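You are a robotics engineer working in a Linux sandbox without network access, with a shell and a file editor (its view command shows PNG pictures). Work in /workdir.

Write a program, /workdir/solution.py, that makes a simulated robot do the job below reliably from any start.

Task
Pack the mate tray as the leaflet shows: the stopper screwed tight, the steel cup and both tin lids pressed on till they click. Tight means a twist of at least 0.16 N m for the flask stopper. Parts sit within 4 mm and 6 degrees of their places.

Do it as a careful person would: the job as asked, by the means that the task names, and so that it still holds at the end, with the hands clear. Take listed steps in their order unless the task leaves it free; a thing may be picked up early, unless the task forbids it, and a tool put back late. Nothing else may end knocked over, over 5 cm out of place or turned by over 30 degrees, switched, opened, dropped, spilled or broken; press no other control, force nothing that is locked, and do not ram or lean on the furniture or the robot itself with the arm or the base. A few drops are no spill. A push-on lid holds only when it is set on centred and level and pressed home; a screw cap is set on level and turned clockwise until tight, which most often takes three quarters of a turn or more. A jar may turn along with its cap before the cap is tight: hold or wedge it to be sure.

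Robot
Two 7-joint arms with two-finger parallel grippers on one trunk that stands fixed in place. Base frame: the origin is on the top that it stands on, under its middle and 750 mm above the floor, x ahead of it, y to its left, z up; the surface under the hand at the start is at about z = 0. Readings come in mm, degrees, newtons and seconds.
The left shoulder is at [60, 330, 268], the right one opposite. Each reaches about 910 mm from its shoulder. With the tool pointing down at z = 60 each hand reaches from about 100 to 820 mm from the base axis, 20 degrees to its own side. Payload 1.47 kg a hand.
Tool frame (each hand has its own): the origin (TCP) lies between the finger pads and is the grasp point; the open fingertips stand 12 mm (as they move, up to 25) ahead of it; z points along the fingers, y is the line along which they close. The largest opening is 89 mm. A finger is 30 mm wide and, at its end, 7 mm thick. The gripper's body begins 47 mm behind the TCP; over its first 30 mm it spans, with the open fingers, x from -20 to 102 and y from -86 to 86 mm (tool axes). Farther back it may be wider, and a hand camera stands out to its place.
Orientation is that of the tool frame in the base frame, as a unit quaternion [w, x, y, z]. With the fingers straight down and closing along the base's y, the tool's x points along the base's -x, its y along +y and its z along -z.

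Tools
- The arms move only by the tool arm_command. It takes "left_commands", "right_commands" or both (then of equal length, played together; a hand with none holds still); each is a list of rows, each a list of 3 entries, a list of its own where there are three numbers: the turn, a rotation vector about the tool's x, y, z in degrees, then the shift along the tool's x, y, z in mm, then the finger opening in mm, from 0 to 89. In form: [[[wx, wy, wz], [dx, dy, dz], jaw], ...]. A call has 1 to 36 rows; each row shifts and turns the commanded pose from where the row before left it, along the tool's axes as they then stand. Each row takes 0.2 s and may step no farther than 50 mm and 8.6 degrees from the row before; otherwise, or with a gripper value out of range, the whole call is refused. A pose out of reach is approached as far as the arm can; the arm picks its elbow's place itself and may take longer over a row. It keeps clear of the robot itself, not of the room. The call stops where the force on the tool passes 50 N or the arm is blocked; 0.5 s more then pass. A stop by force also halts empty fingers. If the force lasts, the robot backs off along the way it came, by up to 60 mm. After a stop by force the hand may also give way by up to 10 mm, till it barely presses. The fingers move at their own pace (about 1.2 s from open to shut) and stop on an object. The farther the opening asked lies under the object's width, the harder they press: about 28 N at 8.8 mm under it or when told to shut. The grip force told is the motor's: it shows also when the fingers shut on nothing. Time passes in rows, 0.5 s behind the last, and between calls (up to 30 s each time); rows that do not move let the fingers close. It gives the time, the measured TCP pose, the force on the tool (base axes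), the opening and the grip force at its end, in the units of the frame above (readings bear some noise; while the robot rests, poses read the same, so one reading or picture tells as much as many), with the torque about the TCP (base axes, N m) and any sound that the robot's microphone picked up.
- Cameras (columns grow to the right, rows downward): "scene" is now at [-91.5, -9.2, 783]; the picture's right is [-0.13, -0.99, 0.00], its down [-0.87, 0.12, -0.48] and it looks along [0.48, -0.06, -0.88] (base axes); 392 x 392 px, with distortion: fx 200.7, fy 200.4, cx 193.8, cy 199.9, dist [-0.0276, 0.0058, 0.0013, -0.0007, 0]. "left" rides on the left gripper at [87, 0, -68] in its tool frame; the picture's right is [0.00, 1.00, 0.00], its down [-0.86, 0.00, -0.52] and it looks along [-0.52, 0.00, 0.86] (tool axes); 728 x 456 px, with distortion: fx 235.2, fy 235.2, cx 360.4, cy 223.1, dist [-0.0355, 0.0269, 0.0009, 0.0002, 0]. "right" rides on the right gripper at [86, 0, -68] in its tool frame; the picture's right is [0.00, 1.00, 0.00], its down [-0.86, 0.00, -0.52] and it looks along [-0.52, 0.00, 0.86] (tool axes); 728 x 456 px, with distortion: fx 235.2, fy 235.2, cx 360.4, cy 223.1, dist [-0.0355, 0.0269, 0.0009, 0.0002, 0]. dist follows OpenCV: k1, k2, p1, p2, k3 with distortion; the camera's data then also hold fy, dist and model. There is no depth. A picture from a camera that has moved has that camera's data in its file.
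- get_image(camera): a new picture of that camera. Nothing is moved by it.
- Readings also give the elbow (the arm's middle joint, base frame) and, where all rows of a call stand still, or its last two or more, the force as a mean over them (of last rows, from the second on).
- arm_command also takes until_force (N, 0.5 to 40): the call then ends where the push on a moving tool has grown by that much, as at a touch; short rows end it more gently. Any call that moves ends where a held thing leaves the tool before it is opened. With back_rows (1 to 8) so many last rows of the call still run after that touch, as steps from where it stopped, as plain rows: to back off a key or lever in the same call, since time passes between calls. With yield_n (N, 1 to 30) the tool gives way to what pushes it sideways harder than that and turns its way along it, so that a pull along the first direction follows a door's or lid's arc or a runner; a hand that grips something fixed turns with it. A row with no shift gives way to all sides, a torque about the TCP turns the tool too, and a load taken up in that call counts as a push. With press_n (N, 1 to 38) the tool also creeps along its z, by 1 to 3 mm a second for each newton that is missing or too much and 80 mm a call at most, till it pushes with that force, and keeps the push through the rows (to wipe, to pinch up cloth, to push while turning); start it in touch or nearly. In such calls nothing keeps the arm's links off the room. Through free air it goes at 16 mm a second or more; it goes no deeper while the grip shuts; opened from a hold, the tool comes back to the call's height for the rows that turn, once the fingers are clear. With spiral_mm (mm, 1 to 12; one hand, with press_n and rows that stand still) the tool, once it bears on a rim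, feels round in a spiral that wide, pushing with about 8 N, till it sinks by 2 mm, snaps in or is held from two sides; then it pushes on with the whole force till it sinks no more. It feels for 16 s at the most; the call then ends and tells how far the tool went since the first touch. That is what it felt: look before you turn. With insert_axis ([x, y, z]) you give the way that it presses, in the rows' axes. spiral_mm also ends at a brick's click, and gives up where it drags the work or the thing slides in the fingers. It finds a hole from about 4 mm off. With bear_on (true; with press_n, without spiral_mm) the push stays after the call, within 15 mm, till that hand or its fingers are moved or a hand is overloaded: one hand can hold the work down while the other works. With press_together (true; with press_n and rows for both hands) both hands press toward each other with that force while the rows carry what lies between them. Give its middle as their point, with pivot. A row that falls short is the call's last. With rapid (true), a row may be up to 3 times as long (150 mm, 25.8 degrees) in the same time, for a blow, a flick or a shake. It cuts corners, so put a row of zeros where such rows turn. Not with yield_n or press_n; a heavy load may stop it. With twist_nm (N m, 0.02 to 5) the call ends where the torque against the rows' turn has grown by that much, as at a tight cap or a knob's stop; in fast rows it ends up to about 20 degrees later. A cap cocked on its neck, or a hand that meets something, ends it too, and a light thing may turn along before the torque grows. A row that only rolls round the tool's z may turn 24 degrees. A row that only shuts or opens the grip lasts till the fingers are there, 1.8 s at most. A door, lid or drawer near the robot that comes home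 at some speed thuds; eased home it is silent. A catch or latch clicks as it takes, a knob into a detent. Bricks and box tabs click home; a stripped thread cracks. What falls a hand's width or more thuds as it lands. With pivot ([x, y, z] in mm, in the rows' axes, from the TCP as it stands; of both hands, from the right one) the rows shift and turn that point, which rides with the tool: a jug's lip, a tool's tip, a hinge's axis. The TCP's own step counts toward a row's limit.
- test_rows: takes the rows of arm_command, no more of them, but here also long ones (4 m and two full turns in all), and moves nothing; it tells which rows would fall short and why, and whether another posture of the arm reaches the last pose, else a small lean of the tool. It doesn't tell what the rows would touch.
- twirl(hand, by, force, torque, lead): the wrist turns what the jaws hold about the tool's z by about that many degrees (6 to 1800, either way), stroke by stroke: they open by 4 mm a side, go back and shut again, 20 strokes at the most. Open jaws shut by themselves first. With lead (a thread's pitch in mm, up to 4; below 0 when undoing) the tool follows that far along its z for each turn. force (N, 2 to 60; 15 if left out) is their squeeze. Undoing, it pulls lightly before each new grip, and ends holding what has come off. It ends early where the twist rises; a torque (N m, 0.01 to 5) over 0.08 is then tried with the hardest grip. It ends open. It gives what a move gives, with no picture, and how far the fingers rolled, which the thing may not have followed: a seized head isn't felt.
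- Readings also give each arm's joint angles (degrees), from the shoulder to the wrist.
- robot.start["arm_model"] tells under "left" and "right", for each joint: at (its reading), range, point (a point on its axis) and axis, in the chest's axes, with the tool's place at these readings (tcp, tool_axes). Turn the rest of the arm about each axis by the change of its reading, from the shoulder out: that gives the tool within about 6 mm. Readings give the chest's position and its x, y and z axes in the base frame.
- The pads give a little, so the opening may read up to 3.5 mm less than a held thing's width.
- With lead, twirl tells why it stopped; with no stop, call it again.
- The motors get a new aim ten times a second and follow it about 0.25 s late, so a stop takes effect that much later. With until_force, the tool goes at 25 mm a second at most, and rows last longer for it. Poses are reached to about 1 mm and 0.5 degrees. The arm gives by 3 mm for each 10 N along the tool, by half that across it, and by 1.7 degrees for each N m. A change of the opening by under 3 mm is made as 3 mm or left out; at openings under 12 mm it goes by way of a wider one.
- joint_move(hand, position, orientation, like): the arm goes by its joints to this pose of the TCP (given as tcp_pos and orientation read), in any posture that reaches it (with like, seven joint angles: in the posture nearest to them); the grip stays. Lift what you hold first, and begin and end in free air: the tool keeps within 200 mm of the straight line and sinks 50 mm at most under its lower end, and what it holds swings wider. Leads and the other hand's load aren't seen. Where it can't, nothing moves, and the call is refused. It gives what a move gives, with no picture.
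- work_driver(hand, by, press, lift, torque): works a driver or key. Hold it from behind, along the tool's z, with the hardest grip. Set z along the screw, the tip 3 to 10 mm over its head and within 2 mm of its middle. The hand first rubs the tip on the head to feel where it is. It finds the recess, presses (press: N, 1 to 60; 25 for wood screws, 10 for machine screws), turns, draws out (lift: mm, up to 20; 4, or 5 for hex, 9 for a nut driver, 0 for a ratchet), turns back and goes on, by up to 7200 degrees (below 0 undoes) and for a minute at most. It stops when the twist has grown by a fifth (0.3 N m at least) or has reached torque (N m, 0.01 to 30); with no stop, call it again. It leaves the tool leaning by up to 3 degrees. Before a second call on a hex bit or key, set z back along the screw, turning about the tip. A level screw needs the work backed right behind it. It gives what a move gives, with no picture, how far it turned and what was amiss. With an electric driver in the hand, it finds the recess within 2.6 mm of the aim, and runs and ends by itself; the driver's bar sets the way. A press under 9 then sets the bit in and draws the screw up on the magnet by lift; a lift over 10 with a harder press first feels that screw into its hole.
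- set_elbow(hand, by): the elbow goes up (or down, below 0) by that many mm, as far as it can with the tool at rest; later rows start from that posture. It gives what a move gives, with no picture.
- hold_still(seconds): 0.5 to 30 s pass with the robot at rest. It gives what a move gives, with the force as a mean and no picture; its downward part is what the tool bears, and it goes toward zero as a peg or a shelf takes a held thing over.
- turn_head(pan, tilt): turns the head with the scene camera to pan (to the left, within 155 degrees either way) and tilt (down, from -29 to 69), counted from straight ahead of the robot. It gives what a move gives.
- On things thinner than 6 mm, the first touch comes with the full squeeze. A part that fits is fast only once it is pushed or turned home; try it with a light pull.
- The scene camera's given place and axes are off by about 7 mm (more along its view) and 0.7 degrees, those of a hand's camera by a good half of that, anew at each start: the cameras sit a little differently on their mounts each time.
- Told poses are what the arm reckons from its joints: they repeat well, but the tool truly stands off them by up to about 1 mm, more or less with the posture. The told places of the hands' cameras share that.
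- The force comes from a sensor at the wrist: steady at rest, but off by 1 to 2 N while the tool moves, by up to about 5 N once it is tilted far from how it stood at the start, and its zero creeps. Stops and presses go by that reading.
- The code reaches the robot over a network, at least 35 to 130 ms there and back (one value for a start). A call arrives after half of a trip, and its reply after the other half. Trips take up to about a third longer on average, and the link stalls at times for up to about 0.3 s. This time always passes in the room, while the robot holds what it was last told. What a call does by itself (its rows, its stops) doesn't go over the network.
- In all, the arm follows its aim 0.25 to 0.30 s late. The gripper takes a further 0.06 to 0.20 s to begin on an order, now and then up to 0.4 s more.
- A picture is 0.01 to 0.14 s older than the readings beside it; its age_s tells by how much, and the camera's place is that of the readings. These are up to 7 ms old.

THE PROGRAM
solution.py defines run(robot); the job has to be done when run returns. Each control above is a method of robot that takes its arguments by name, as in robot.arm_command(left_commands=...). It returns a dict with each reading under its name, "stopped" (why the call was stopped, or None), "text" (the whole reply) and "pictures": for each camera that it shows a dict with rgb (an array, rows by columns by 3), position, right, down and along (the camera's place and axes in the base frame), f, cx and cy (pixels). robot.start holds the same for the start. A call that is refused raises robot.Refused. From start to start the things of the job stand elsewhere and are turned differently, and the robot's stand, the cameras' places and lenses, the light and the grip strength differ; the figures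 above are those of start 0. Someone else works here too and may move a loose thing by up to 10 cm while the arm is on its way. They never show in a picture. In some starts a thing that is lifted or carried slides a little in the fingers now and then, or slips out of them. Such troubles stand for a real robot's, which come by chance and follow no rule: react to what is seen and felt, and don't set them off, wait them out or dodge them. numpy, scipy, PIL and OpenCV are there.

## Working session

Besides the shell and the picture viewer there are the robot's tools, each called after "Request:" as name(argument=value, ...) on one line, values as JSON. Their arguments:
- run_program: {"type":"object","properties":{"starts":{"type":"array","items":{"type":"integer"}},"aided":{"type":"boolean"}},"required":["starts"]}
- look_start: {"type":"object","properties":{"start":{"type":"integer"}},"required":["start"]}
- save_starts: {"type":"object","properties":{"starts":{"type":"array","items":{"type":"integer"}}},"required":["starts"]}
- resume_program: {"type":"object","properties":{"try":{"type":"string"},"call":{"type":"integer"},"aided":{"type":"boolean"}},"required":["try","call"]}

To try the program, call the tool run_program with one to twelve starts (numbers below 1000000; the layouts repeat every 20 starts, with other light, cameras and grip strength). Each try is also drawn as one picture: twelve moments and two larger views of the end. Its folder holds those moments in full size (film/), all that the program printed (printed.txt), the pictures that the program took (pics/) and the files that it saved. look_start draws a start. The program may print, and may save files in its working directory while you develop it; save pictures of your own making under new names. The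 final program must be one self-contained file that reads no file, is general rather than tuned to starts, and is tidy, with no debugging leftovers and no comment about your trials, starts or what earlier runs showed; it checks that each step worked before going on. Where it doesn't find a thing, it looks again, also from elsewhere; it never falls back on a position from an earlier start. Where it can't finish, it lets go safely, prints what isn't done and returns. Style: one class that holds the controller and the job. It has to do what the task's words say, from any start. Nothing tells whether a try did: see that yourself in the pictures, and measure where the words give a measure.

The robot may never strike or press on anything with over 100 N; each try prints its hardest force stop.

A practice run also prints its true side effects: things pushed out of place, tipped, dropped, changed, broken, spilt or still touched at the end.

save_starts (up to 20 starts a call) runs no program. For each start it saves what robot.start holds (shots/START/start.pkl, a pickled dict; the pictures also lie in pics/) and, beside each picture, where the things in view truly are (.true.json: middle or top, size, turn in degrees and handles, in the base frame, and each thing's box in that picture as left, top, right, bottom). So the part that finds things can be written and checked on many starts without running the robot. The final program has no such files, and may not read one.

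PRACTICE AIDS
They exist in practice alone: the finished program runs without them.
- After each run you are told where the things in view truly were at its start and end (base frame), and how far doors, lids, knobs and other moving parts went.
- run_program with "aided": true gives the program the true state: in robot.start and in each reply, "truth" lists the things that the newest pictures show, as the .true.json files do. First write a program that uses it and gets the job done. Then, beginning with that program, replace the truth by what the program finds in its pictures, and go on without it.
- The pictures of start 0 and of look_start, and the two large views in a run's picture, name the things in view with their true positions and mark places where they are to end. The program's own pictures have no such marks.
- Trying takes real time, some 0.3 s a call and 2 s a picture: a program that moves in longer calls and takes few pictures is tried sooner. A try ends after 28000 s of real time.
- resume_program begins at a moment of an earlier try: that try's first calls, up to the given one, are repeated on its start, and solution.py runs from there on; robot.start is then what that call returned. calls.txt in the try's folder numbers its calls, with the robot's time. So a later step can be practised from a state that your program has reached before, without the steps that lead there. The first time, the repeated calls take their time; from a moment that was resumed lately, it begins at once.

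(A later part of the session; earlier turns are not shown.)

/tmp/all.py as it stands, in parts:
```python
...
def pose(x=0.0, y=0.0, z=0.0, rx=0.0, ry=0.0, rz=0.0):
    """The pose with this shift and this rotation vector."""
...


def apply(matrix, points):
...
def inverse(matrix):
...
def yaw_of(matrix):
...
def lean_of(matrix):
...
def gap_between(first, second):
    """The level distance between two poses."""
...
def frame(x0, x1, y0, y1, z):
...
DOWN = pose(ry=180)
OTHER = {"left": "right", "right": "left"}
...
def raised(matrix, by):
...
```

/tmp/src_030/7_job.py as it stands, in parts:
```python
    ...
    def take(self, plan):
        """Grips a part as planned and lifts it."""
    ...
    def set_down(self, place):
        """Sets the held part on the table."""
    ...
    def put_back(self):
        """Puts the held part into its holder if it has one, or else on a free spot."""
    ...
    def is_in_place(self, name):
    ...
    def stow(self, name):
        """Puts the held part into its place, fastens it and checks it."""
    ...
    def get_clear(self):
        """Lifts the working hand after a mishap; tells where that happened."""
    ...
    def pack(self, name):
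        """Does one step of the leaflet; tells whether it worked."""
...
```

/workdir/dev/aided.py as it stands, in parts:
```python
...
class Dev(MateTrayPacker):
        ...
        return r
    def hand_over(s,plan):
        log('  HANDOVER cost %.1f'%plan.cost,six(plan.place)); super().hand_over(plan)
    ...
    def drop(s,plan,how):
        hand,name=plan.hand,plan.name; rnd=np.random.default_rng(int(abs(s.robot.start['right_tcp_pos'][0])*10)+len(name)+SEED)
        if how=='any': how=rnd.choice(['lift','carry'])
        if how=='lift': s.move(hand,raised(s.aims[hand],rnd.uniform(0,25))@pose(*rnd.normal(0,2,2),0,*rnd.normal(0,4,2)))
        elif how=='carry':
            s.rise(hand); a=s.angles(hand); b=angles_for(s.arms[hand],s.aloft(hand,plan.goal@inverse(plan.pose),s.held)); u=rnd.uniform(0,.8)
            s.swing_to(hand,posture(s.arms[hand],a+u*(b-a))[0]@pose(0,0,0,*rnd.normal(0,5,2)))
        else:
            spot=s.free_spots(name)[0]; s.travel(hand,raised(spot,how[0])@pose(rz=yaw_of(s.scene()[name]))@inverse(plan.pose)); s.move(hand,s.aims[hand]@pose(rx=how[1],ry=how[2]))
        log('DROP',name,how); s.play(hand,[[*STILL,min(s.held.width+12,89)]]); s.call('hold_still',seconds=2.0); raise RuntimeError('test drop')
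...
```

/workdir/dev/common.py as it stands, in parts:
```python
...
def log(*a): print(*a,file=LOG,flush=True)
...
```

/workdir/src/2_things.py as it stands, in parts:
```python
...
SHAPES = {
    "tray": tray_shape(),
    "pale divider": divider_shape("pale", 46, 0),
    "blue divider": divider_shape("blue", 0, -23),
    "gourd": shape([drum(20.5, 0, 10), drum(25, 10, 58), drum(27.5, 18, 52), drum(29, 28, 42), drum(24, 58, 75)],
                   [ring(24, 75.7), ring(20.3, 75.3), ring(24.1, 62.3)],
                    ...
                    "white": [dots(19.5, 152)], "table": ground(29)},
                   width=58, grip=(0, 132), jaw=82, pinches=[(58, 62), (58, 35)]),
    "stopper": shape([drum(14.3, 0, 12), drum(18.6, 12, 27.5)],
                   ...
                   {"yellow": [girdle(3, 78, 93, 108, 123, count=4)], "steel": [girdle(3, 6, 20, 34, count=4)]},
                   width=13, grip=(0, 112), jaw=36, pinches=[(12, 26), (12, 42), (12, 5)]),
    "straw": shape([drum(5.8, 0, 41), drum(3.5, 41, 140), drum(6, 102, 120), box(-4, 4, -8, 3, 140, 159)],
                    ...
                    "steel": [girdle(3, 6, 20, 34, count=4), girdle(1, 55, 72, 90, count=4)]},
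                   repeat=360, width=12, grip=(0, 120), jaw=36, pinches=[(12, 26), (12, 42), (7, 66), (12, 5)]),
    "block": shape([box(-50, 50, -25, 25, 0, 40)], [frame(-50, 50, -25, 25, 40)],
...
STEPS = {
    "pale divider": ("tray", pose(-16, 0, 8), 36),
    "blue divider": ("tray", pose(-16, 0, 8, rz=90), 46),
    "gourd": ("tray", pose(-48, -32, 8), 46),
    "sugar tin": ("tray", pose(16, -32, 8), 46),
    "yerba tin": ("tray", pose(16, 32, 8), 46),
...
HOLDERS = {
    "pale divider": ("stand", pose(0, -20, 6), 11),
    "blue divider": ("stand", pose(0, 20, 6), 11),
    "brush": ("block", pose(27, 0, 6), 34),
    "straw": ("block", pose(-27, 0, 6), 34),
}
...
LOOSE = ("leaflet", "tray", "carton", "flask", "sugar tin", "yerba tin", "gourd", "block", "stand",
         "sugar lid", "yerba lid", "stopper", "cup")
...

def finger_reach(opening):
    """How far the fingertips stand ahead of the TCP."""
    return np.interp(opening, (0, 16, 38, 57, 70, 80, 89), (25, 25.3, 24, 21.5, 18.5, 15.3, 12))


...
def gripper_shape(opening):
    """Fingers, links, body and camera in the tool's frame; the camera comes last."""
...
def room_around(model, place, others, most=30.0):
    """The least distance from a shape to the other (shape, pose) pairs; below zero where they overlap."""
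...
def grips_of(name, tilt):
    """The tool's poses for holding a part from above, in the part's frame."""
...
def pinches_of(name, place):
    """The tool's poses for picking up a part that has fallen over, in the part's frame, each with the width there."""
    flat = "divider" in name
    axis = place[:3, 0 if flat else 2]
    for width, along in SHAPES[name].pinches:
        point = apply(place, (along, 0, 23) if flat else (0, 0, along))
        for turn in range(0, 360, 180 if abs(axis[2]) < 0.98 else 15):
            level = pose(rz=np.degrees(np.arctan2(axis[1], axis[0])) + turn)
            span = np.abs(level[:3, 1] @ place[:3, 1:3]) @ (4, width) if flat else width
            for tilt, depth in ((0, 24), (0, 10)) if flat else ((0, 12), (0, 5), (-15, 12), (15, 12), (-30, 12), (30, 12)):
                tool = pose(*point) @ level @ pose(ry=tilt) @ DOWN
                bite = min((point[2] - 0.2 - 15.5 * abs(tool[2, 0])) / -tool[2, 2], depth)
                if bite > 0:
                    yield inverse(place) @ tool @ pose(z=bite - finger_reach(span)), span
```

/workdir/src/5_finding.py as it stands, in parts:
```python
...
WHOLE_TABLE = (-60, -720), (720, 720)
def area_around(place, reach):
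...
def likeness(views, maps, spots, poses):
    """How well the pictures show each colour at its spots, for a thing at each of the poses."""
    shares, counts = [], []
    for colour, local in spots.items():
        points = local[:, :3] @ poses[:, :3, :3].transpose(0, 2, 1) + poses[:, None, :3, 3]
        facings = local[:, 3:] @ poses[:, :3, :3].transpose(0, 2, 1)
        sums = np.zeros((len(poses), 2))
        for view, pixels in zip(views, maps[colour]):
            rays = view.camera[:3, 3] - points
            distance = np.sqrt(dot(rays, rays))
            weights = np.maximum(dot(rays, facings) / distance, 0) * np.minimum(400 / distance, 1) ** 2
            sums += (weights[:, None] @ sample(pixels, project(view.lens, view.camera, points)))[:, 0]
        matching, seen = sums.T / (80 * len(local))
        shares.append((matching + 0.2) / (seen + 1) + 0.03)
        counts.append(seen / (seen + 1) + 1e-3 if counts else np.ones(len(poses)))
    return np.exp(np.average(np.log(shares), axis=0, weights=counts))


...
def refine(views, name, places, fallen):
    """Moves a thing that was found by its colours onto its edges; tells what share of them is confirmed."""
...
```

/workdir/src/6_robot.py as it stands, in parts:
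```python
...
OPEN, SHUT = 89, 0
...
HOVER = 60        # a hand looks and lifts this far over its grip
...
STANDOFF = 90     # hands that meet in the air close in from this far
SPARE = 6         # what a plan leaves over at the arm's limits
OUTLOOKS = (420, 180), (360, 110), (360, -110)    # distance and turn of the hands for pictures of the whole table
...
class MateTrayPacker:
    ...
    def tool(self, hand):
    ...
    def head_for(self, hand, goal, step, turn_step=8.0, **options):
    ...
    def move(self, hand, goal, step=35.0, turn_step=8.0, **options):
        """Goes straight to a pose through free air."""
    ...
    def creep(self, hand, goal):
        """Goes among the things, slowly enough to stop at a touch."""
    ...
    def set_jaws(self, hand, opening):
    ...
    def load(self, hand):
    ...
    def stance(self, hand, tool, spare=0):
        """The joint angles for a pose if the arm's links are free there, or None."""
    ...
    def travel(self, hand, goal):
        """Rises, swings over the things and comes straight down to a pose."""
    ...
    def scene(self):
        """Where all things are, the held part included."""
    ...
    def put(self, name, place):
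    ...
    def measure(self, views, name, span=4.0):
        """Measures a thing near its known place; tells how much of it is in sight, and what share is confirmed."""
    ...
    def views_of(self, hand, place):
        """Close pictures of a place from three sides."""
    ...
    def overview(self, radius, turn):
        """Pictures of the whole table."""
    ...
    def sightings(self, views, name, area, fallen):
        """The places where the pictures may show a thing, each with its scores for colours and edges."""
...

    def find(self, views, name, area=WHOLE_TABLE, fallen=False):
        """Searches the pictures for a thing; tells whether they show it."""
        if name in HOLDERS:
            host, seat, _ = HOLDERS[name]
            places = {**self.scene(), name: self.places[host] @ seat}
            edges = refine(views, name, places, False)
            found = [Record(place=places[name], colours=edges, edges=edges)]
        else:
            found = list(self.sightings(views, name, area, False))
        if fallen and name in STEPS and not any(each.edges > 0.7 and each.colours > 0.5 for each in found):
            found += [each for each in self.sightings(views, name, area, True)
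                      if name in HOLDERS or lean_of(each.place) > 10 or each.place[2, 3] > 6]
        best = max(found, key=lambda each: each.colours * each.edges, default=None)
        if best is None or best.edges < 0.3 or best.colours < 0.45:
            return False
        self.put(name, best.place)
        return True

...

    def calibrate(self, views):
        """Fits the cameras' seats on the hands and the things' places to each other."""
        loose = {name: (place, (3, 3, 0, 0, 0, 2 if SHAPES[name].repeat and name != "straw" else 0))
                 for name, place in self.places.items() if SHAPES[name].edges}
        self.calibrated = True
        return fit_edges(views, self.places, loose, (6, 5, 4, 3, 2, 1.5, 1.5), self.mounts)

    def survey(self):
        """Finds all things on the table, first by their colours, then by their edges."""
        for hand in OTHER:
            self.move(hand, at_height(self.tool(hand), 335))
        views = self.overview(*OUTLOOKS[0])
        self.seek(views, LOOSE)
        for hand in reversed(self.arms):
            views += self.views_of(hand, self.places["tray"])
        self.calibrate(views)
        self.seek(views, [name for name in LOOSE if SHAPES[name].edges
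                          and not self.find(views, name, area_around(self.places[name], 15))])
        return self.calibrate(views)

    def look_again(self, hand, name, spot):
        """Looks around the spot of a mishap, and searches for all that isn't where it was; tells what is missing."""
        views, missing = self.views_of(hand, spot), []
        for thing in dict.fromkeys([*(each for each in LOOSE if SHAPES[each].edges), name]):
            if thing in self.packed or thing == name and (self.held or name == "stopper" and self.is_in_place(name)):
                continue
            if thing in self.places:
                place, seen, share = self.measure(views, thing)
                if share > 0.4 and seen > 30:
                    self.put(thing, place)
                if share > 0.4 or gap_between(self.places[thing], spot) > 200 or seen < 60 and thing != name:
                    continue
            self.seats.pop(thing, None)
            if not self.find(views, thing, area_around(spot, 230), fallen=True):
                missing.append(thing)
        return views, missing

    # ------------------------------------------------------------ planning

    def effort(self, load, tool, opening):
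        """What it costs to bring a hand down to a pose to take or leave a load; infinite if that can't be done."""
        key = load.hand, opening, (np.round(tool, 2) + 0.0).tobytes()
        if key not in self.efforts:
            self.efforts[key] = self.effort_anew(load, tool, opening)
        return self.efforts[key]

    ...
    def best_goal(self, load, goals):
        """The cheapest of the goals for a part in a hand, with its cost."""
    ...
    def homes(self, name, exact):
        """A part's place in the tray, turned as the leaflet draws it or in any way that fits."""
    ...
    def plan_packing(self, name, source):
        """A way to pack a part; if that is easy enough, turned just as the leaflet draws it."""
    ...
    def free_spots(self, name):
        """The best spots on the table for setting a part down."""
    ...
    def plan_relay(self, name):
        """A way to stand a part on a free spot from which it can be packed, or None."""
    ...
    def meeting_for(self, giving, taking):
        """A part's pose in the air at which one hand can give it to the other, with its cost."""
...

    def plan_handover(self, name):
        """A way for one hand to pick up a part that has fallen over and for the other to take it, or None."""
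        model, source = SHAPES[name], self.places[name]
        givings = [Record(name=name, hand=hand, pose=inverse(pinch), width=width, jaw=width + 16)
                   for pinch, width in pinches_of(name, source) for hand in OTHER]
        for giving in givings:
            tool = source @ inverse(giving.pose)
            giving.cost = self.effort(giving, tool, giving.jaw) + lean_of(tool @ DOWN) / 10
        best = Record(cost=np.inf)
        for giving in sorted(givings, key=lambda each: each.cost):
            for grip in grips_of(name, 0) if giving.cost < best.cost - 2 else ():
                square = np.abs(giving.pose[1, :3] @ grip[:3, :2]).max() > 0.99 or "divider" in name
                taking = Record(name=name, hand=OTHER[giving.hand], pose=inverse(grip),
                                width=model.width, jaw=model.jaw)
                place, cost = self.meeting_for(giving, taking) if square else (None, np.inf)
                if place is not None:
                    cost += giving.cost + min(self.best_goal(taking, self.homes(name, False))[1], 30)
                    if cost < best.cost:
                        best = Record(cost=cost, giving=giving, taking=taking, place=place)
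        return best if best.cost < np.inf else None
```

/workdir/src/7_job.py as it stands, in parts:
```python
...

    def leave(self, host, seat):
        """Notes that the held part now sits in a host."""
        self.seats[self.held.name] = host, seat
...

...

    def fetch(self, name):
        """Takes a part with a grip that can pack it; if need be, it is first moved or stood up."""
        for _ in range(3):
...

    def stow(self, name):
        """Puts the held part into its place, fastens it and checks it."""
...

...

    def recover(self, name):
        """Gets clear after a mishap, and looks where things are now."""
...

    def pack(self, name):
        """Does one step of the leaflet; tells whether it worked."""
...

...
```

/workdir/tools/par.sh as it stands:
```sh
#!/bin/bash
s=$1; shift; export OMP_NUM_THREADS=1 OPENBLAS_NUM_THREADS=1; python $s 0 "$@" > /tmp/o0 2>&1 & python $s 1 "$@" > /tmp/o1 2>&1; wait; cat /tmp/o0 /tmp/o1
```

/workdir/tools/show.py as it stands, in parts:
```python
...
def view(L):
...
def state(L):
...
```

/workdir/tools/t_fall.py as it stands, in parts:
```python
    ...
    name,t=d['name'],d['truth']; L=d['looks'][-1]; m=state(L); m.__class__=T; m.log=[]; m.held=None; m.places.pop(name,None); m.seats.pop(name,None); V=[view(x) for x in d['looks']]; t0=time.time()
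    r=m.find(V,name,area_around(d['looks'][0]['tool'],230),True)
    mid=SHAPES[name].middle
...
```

```bash
cd /workdir; python - <<'E'
def sub(f,a,b,c=1):
    s=open(f).read(); assert s.count(a)>=1,(f,a); open(f,'w').write(s.replace(a,b) if c==0 else s.replace(a,b,c))
F='src/5_finding.py'; R='src/6_robot.py'; T='src/2_things.py'; J='src/7_job.py'; D='dev/aided.py'
sub(F,'(80 * len(local))','(60 * len(local))')
sub(T,'pinches=[(12, 26), (12, 42), (12, 5)]','pinches=[(12, 5), (12, 26), (12, 42), (13, 87), (13, 115)]')
sub(T,'pinches=[(12, 26), (12, 42), (7, 66), (12, 5)]','pinches=[(12, 5), (12, 26), (12, 42), (7, 66), (12, 111)]')
sub(T,'pinches=[(58, 62), (58, 35)]','pinches=[(58, 35), (58, 62), (58, 95)]')
sub(T,'''            for tilt, depth in ((0, 24), (0, 10)) if flat else ((0, 12), (0, 5), (-15, 12), (15, 12), (-30, 12), (30, 12)):
''','''            for tilt, depth in FLAT_BITES if flat else ROUND_BITES:
''')
sub(T,'''

def finger_reach(''','''
# For fallen parts: how the tool may be tilted, and how far its fingertips may reach past the part's middle.
FLAT_BITES = (0, 24), (0, 12), (0, 5)
ROUND_BITES = (0, 12), (0, 3.5), (-15, 12), (15, 12), (-30, 12), (30, 12)


def finger_reach(''')
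s=open(R).read(); i=s.index('    def find('); j=s.index('    def calibrate(')
s=s[:i]+'''    def likeliest(self, views, name, area, fallen):
        """The best sighting of a thing, or None."""
        if name in HOLDERS:
            host, seat, _ = HOLDERS[name]
            places = {**self.scene(), name: self.places[host] @ seat}
            edges = refine(views, name, places, False)
            found = [Record(place=places[name], colours=edges, edges=edges)]
        else:
            found = list(self.sightings(views, name, area, False))
        if fallen and not any(each.edges > 0.7 for each in found):
            found += [each for each in self.sightings(views, name, area, True)
                      if name in HOLDERS or lean_of(each.place) > 10 or each.place[2, 3] > 6]
        return max((each for each in found if each.colours > 0.43), key=lambda each: each.colours * each.edges,
                   default=None)

    def find(self, views, name, area=WHOLE_TABLE, astray=False):
        """Searches the pictures for a thing; tells whether they show it.

        A thing that has gone astray may have fallen over, and gets a close look where it seems to be.
        """
        best = self.likeliest(views, name, area, astray and name in STEPS)
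        if astray and best and (best.edges < 0.45 or lean_of(best.place) > 3):
            spot = best.place @ pose(*SHAPES[name].middle)
            views += self.views_of(self.held.hand if self.held else "left" if spot[1, 3] > 0 else "right", spot)
            best = self.likeliest(views, name, area_around(spot, 120), name in STEPS)
        if best is None or best.edges < 0.3:
            return False
        self.put(name, best.place)
        return True

    def seek(self, views, names, needed, astray=False):
        """Finds the things, looking from elsewhere while the pictures don't show all that are needed."""
        for outlook in (None, *OUTLOOKS[::-1]):
            if outlook:
                views += self.overview(*outlook)
            names = [name for name in names if not self.find(views, name, astray=astray) and name in needed]
            if not names:
                return
        raise RuntimeError(f"the {names[0]} is nowhere to be seen")

'''+s[j:]
s=s.replace('self.seek(views, LOOSE)','self.seek(views, LOOSE, set(LOOSE) - {"carton"})')
s=s.replace('''                          and not self.find(views, name, area_around(self.places[name], 15))])''','''                          and not self.find(views, name, area_around(self.places[name], 15))], LOOSE)''')
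i=s.index('    def look_again('); j=s.index('    # ------------------------------------------------------------ planning')
s=s[:i]+'''    def look_again(self, hand, name, spot):
        """Looks around the spot of a mishap, and searches for all that isn't where it was; tells what is missing."""
        views, missing = self.views_of(hand, spot), []
        things = [*(each for each in LOOSE if SHAPES[each].edges), name]
        for thing in sorted(dict.fromkeys(things), key=lambda each: each in self.places):
            if thing in self.packed or thing == name and (self.held or name == "stopper" and self.is_in_place(name)):
                continue
            if thing in self.places:
                place, seen, share = self.measure(views, thing)
                if share > 0.4 and seen > 30:
                    self.put(thing, place)
                if share > 0.4 or gap_between(self.places[thing], spot) > 200 or seen < 60 and thing != name:
                    continue
            self.seats.pop(thing, None)
            if not self.find(views, thing, area_around(spot, 230), astray=True):
                missing.append(thing)
        return views, missing

'''+s[j:]
i=s.index('    def plan_handover(')
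s=s[:i]+'''    def pinchings(self, name, source):
        """The ways to pick up a part that has fallen over, the cheapest first."""
        plans = []
        for pinch, width in pinches_of(name, source):
            for hand in OTHER:
                plan = Record(name=name, hand=hand, pose=inverse(pinch), width=width, jaw=width + 16)
                plan.cost = self.effort(plan, source @ pinch, plan.jaw) + lean_of(source @ pinch @ DOWN) / 10
                plans.append(plan)
        return sorted((plan for plan in plans if plan.cost < np.inf), key=lambda plan: plan.cost)

    def plan_handover(self, name):
        """A way for one hand to pick up a part that has fallen over and for the other to take it, or None."""
        model, best = SHAPES[name], Record(cost=np.inf)
        for giving in self.pinchings(name, self.places[name]):
            for grip in grips_of(name, 0) if giving.cost < best.cost - 2 else ():
                square = np.abs(giving.pose[1, :3] @ grip[:3, :2]).max() > 0.99 or "divider" in name
                taking = Record(name=name, hand=OTHER[giving.hand], pose=inverse(grip),
                                width=model.width, jaw=model.jaw)
                place, cost = self.meeting_for(giving, taking) if square else (None, np.inf)
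                if place is not None:
                    cost += giving.cost + min(self.best_goal(taking, self.homes(name, False))[1], 30)
                    if cost < best.cost:
                        best = Record(cost=cost, giving=giving, taking=taking, place=place)
        return best if best.cost < np.inf else None

    def room_for(self, name, place):
        """How far a part at this pose stays from the other things."""
        return room_around(SHAPES[name], place,
                           [(SHAPES[other], where) for other, where in self.places.items() if other != name])

    def plan_removal(self, name):
        """A way to lay a fallen part on a free spot, where it can be gripped anywhere, or None."""
        model, source = SHAPES[name], self.places[name]
        for plan in self.pinchings(name, source)[:8]:
            lowest = min(apply(source, model.skin)[:, 2].min(),
                         apply(source @ inverse(plan.pose), gripper_shape(round(plan.width)).skin)[:, 2].min())
            lying = pose(*-apply(source, model.middle)[:2], 0.5 - lowest) @ source
            goals = [spot @ pose(rz=turn) @ lying for spot in self.free_spots(name) for turn in range(0, 360, 45)]
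            goals = sorted(goals, key=lambda goal: -self.room_for(name, goal))[:24]
            if goals and self.room_for(name, goals[-1]) > 5:
                plan.goal, cost = self.best_goal(plan, goals)
                if cost < np.inf:
                    return plan
        return None

    def strokes(self, name, way):
        """The first and last tool poses with which shut fingers can push a part along the x of a frame."""
        model, source = SHAPES[name], self.places[name]
        skin, tip = apply(inverse(way) @ source, model.skin), finger_reach(SHUT)
        for aside in (0, -8, 8):
            height, room = 1.5, -np.inf
            while room < 1 and height < skin[:, 2].max() - 2:
                path = [way @ pose(skin[:, 0].min() - 25 + along, aside, height + tip) @ DOWN
                        for along in np.linspace(0, PUSH + 10, 5)]
                room = min(self.room(tool, SHUT, None, name) for tool in path)
                height += max(1.2 - room, 0.5)
            if room >= 1 and room_around(gripper_shape(SHUT), path[2], [(model, source)]) < -1.5:
                yield path[0], path[-1]
                yield path[0] @ pose(rz=180), path[-1] @ pose(rz=180)

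    def plan_push(self, name):
        """A way to push a fallen part to where the fingers fit around it, or None."""
        source, plans = self.places[name], []
        x, y, _ = source[:3, 0 if "divider" in name else 2]
        for turn in (0, 180, 90, 270):
            way = pose(*apply(source, SHAPES[name].middle)[:2], rz=np.degrees(np.arctan2(y, x)) + turn)
            halfway, goal = (pose(*way[:3, 0] * PUSH * share) @ source for share in (0.5, 1))
            room = min(self.room_for(name, halfway), self.room_for(name, goal))
            if room > min(self.room_for(name, source), 0) - 1.5 and self.pinchings(name, goal):
                for first, last in self.strokes(name, way):
                    for hand in OTHER:
                        plan = Record(name=name, hand=hand, pose=inverse(first) @ source, first=first, last=last)
                        plan.cost = self.effort(plan, first, SHUT) + (self.stance(hand, last) is None) * 1e3
                        plans.append(plan)
        return min((plan for plan in plans if plan.cost < 1e3), key=lambda plan: plan.cost, default=None)

'''
s=s.replace('''SPARE = 6 ''','''PUSH = 50         # a part that lies too close to something is pushed this far
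SPARE = 6 ''')
open(R,'w').write(s)

s=open(J).read(); i=s.index('    def fetch('); j=s.index('    def stow(')
s=s[:i]+'''    def pick_up_fallen(self, name):
        """Gets a fallen part upright into a hand, or else moves it to where that can be done."""
        if plan := self.plan_handover(name):
            self.take(plan.giving)
            self.hand_over(plan)
            self.efforts = {}
            goal, cost = self.best_goal(self.held, self.homes(name, True))
            if cost > 12:
                goal, cost = self.best_goal(self.held, self.homes(name, False))
            return goal if cost < np.inf else self.put_back()
        if plan := self.plan_removal(name):
            self.take(plan)
            self.set_down(plan.goal)
        elif plan := self.plan_push(name):
            self.push(plan)
        else:
            raise RuntimeError(f"neither hand can get hold of the {name}")
        del self.places[name]
        self.take_stock(plan.hand, name, self.tool(plan.hand))
        return None

    def fetch(self, name):
        """Takes a part with a grip that can pack it; if need be, it is first moved or stood up."""
        for _ in range(4):
            self.efforts = {}
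            plan, goal = self.plan_packing(name, self.places[name]), None
            relay = self.plan_relay(name) if plan is None or plan.cost > 12 else None
            if relay and (plan is None or relay.cost < plan.cost - 4):
                self.take(relay)
                self.set_down(relay.goal)
            elif plan:
                self.take(plan)
                goal = plan.goal
            else:
                goal = self.pick_up_fallen(name)
            if goal is not None:
                self.held.seat = inverse(self.places[STEPS[name][0]]) @ goal
                return
        raise RuntimeError(f"neither hand can fetch the {name}")

'''+s[j:]
i=s.index('    def recover('); j=s.index('    def pack(')
s=s[:i]+'''    def take_stock(self, hand, name, spot):
        """Looks where things are now; a held part is put back if it is in the way of that, or of no use as it is held."""
        views, missing = self.look_again(hand, name, spot)
        needed = {name, STEPS[name][0]}.intersection(missing)
        if self.held and (needed or self.held.tried or self.held.seat is None):
            self.put_back()
        elif self.held:
            self.held.tried = True
        self.seek(views, missing, needed, astray=True)

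    def recover(self, name):
        self.failures.append(self.attempt)
        hand, spot = self.get_clear()
        self.take_stock(hand, name, spot)

'''+s[j:]
s=s.replace('''    def leave(self''','''    def push(self, plan):
        """Pushes a fallen part along with shut fingers."""
        hand = plan.hand
        self.attempt = hand, plan.first
        self.travel(hand, raised(plan.first, HOVER))
        self.set_jaws(hand, SHUT)
        self.creep(hand, plan.first)
        self.head_for(hand, plan.last, 4.0, until_force=6)
        self.move(hand, raised(self.aims[hand], HOVER), 15)
        self.set_jaws(hand, OPEN)

    def leave(self''')
open(J,'w').write(s)
sub(D,'''    def hand_over(s,plan):''','''    def push(s,plan):
        log('  NUDGE',plan.hand,np.round(plan.first[:3,3]),np.round(plan.last[:3,3])); super().push(plan)
    def hand_over(s,plan):''')
sub(D,"s.travel(hand,raised(spot,how[0])@pose(rz=yaw_of(s.scene()[name]))@inverse(plan.pose)); s.move(hand,s.aims[hand]@pose(rx=how[1],ry=how[2]))","s.travel(hand,raised(spot,how[0]+130)@pose(rz=yaw_of(s.scene()[name]))@inverse(plan.pose)); s.move(hand,s.aims[hand]@pose(rx=how[1],ry=how[2]))\n            g=s.aims[hand]\n            while apply(g@s.held.pose,SHAPES[name].skin)[:,2].min()>how[0] and s.room(raised(g,-10),89,s.held)>25: g=raised(g,-10)\n            s.move(hand,g)")
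sub('tools/t_fall.py',"r=m.find(V,name,area_around(d['looks'][0]['tool'],230),True)","b=m.likeliest(V,name,area_around(d['looks'][0]['tool'],230),True); r=bool(b) and b.edges>.3\n    if r: m.places[name]=b.place")
E
cat > tools/t_rescue.py <<'E'
exec(open('/workdir/tools/fall.py').read())
D=pickle.load(open('runs/fall.pkl','rb')); part=int(sys.argv[1]); pat=sys.argv[2:]
for k,(key,d) in enumerate(D.items()):
    if part>=0 and k%2!=part or pat and not any(p in key or p in d['name'] for p in pat) or d['truth']['tilt']<8: continue
    name=d['name']; L=d['looks'][-1]; m=state(L); m.held=None; m.places.pop(name,None); m.seats.pop(name,None); V=[view(x) for x in d['looks']]
    b=m.likeliest(V,name,area_around(d['looks'][0]['tool'],230),True)
    if not b or b.edges<.3: print(key,'not found'); continue
    m.places[name]=b.place; out=[]
    for f in ('plan_packing','plan_relay','plan_handover','plan_removal','plan_push'):
        t=time.time(); p=getattr(m,f)(name,b.place) if f=='plan_packing' else getattr(m,f)(name)
        out.append('%s %s %.0fs'%(f[5:],'%.1f'%p.cost if p else '-',time.time()-t))
        if p and f=='plan_push': out.append(str((np.round(p.first[:3,3]).tolist(),np.round(p.last[:3,3]).tolist())))
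    print(key,name,'tilt',d['truth']['tilt'],' | '.join(out),flush=True)
E
tools/par.sh tools/t_rescue.py
```

```text
03080/22p pale divider tilt 68 packing - 0s | relay - 0s | handover 6.4 1s | removal 3.3 1s | push 3.2 5s | ([195.0, 50.0, 35.0], [189.0, 110.0, 35.0])
03081/22p pale divider tilt 90 packing - 0s | relay - 0s | handover - 1s | removal - 0s | push 3.4 4s | ([281.0, 11.0, 70.0], [254.0, -43.0, 70.0])
03081/76s sugar tin tilt 90 packing 11.2 1s | relay 9.2 8s | handover 1.3 1s | removal 0.7 3s | push 0.7 10s | ([436.0, 50.0, 26.0], [428.0, 109.0, 26.0])
03082/22p pale divider tilt 114 packing - 0s | relay - 0s | handover - 1s | removal - 0s | push - 2s
03082/218b brush tilt 90 packing - 0s | relay - 0s | handover - 2s | removal 6.9 1s | push - 1s
03083/160s not found
02970/140s straw tilt 90 packing - 0s | relay - 0s | handover 3.2 3s | removal 0.9 1s | push 0.8 7s | ([481.0, -242.0, 26.0], [466.0, -300.0, 26.0])
03080/65f flask tilt 90 packing - 0s | relay - 26s | handover 0.8 3s | removal 0.7 1s | push 0.7 19s | ([408.0, 254.0, 26.0], [462.0, 280.0, 26.0])
03082/160s sugar tin tilt 90 packing - 0s | relay - 15s | handover 1.4 0s | removal 0.7 1s | push 0.7 3s | ([154.0, 132.0, 26.0], [214.0, 127.0, 26.0])
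03083/22p pale divider tilt 90 packing - 0s | relay - 0s | handover - 0s | removal - 0s | push 0.9 3s | ([272.0, -59.0, 43.0], [251.0, -2.0, 43.0])
03083/177s sugar tin tilt 90 packing - 0s | relay - 19s | handover 3.7 1s | removal 2.4 0s | push 0.7 3s | ([406.0, 270.0, 26.0], [350.0, 292.0, 26.0])
```

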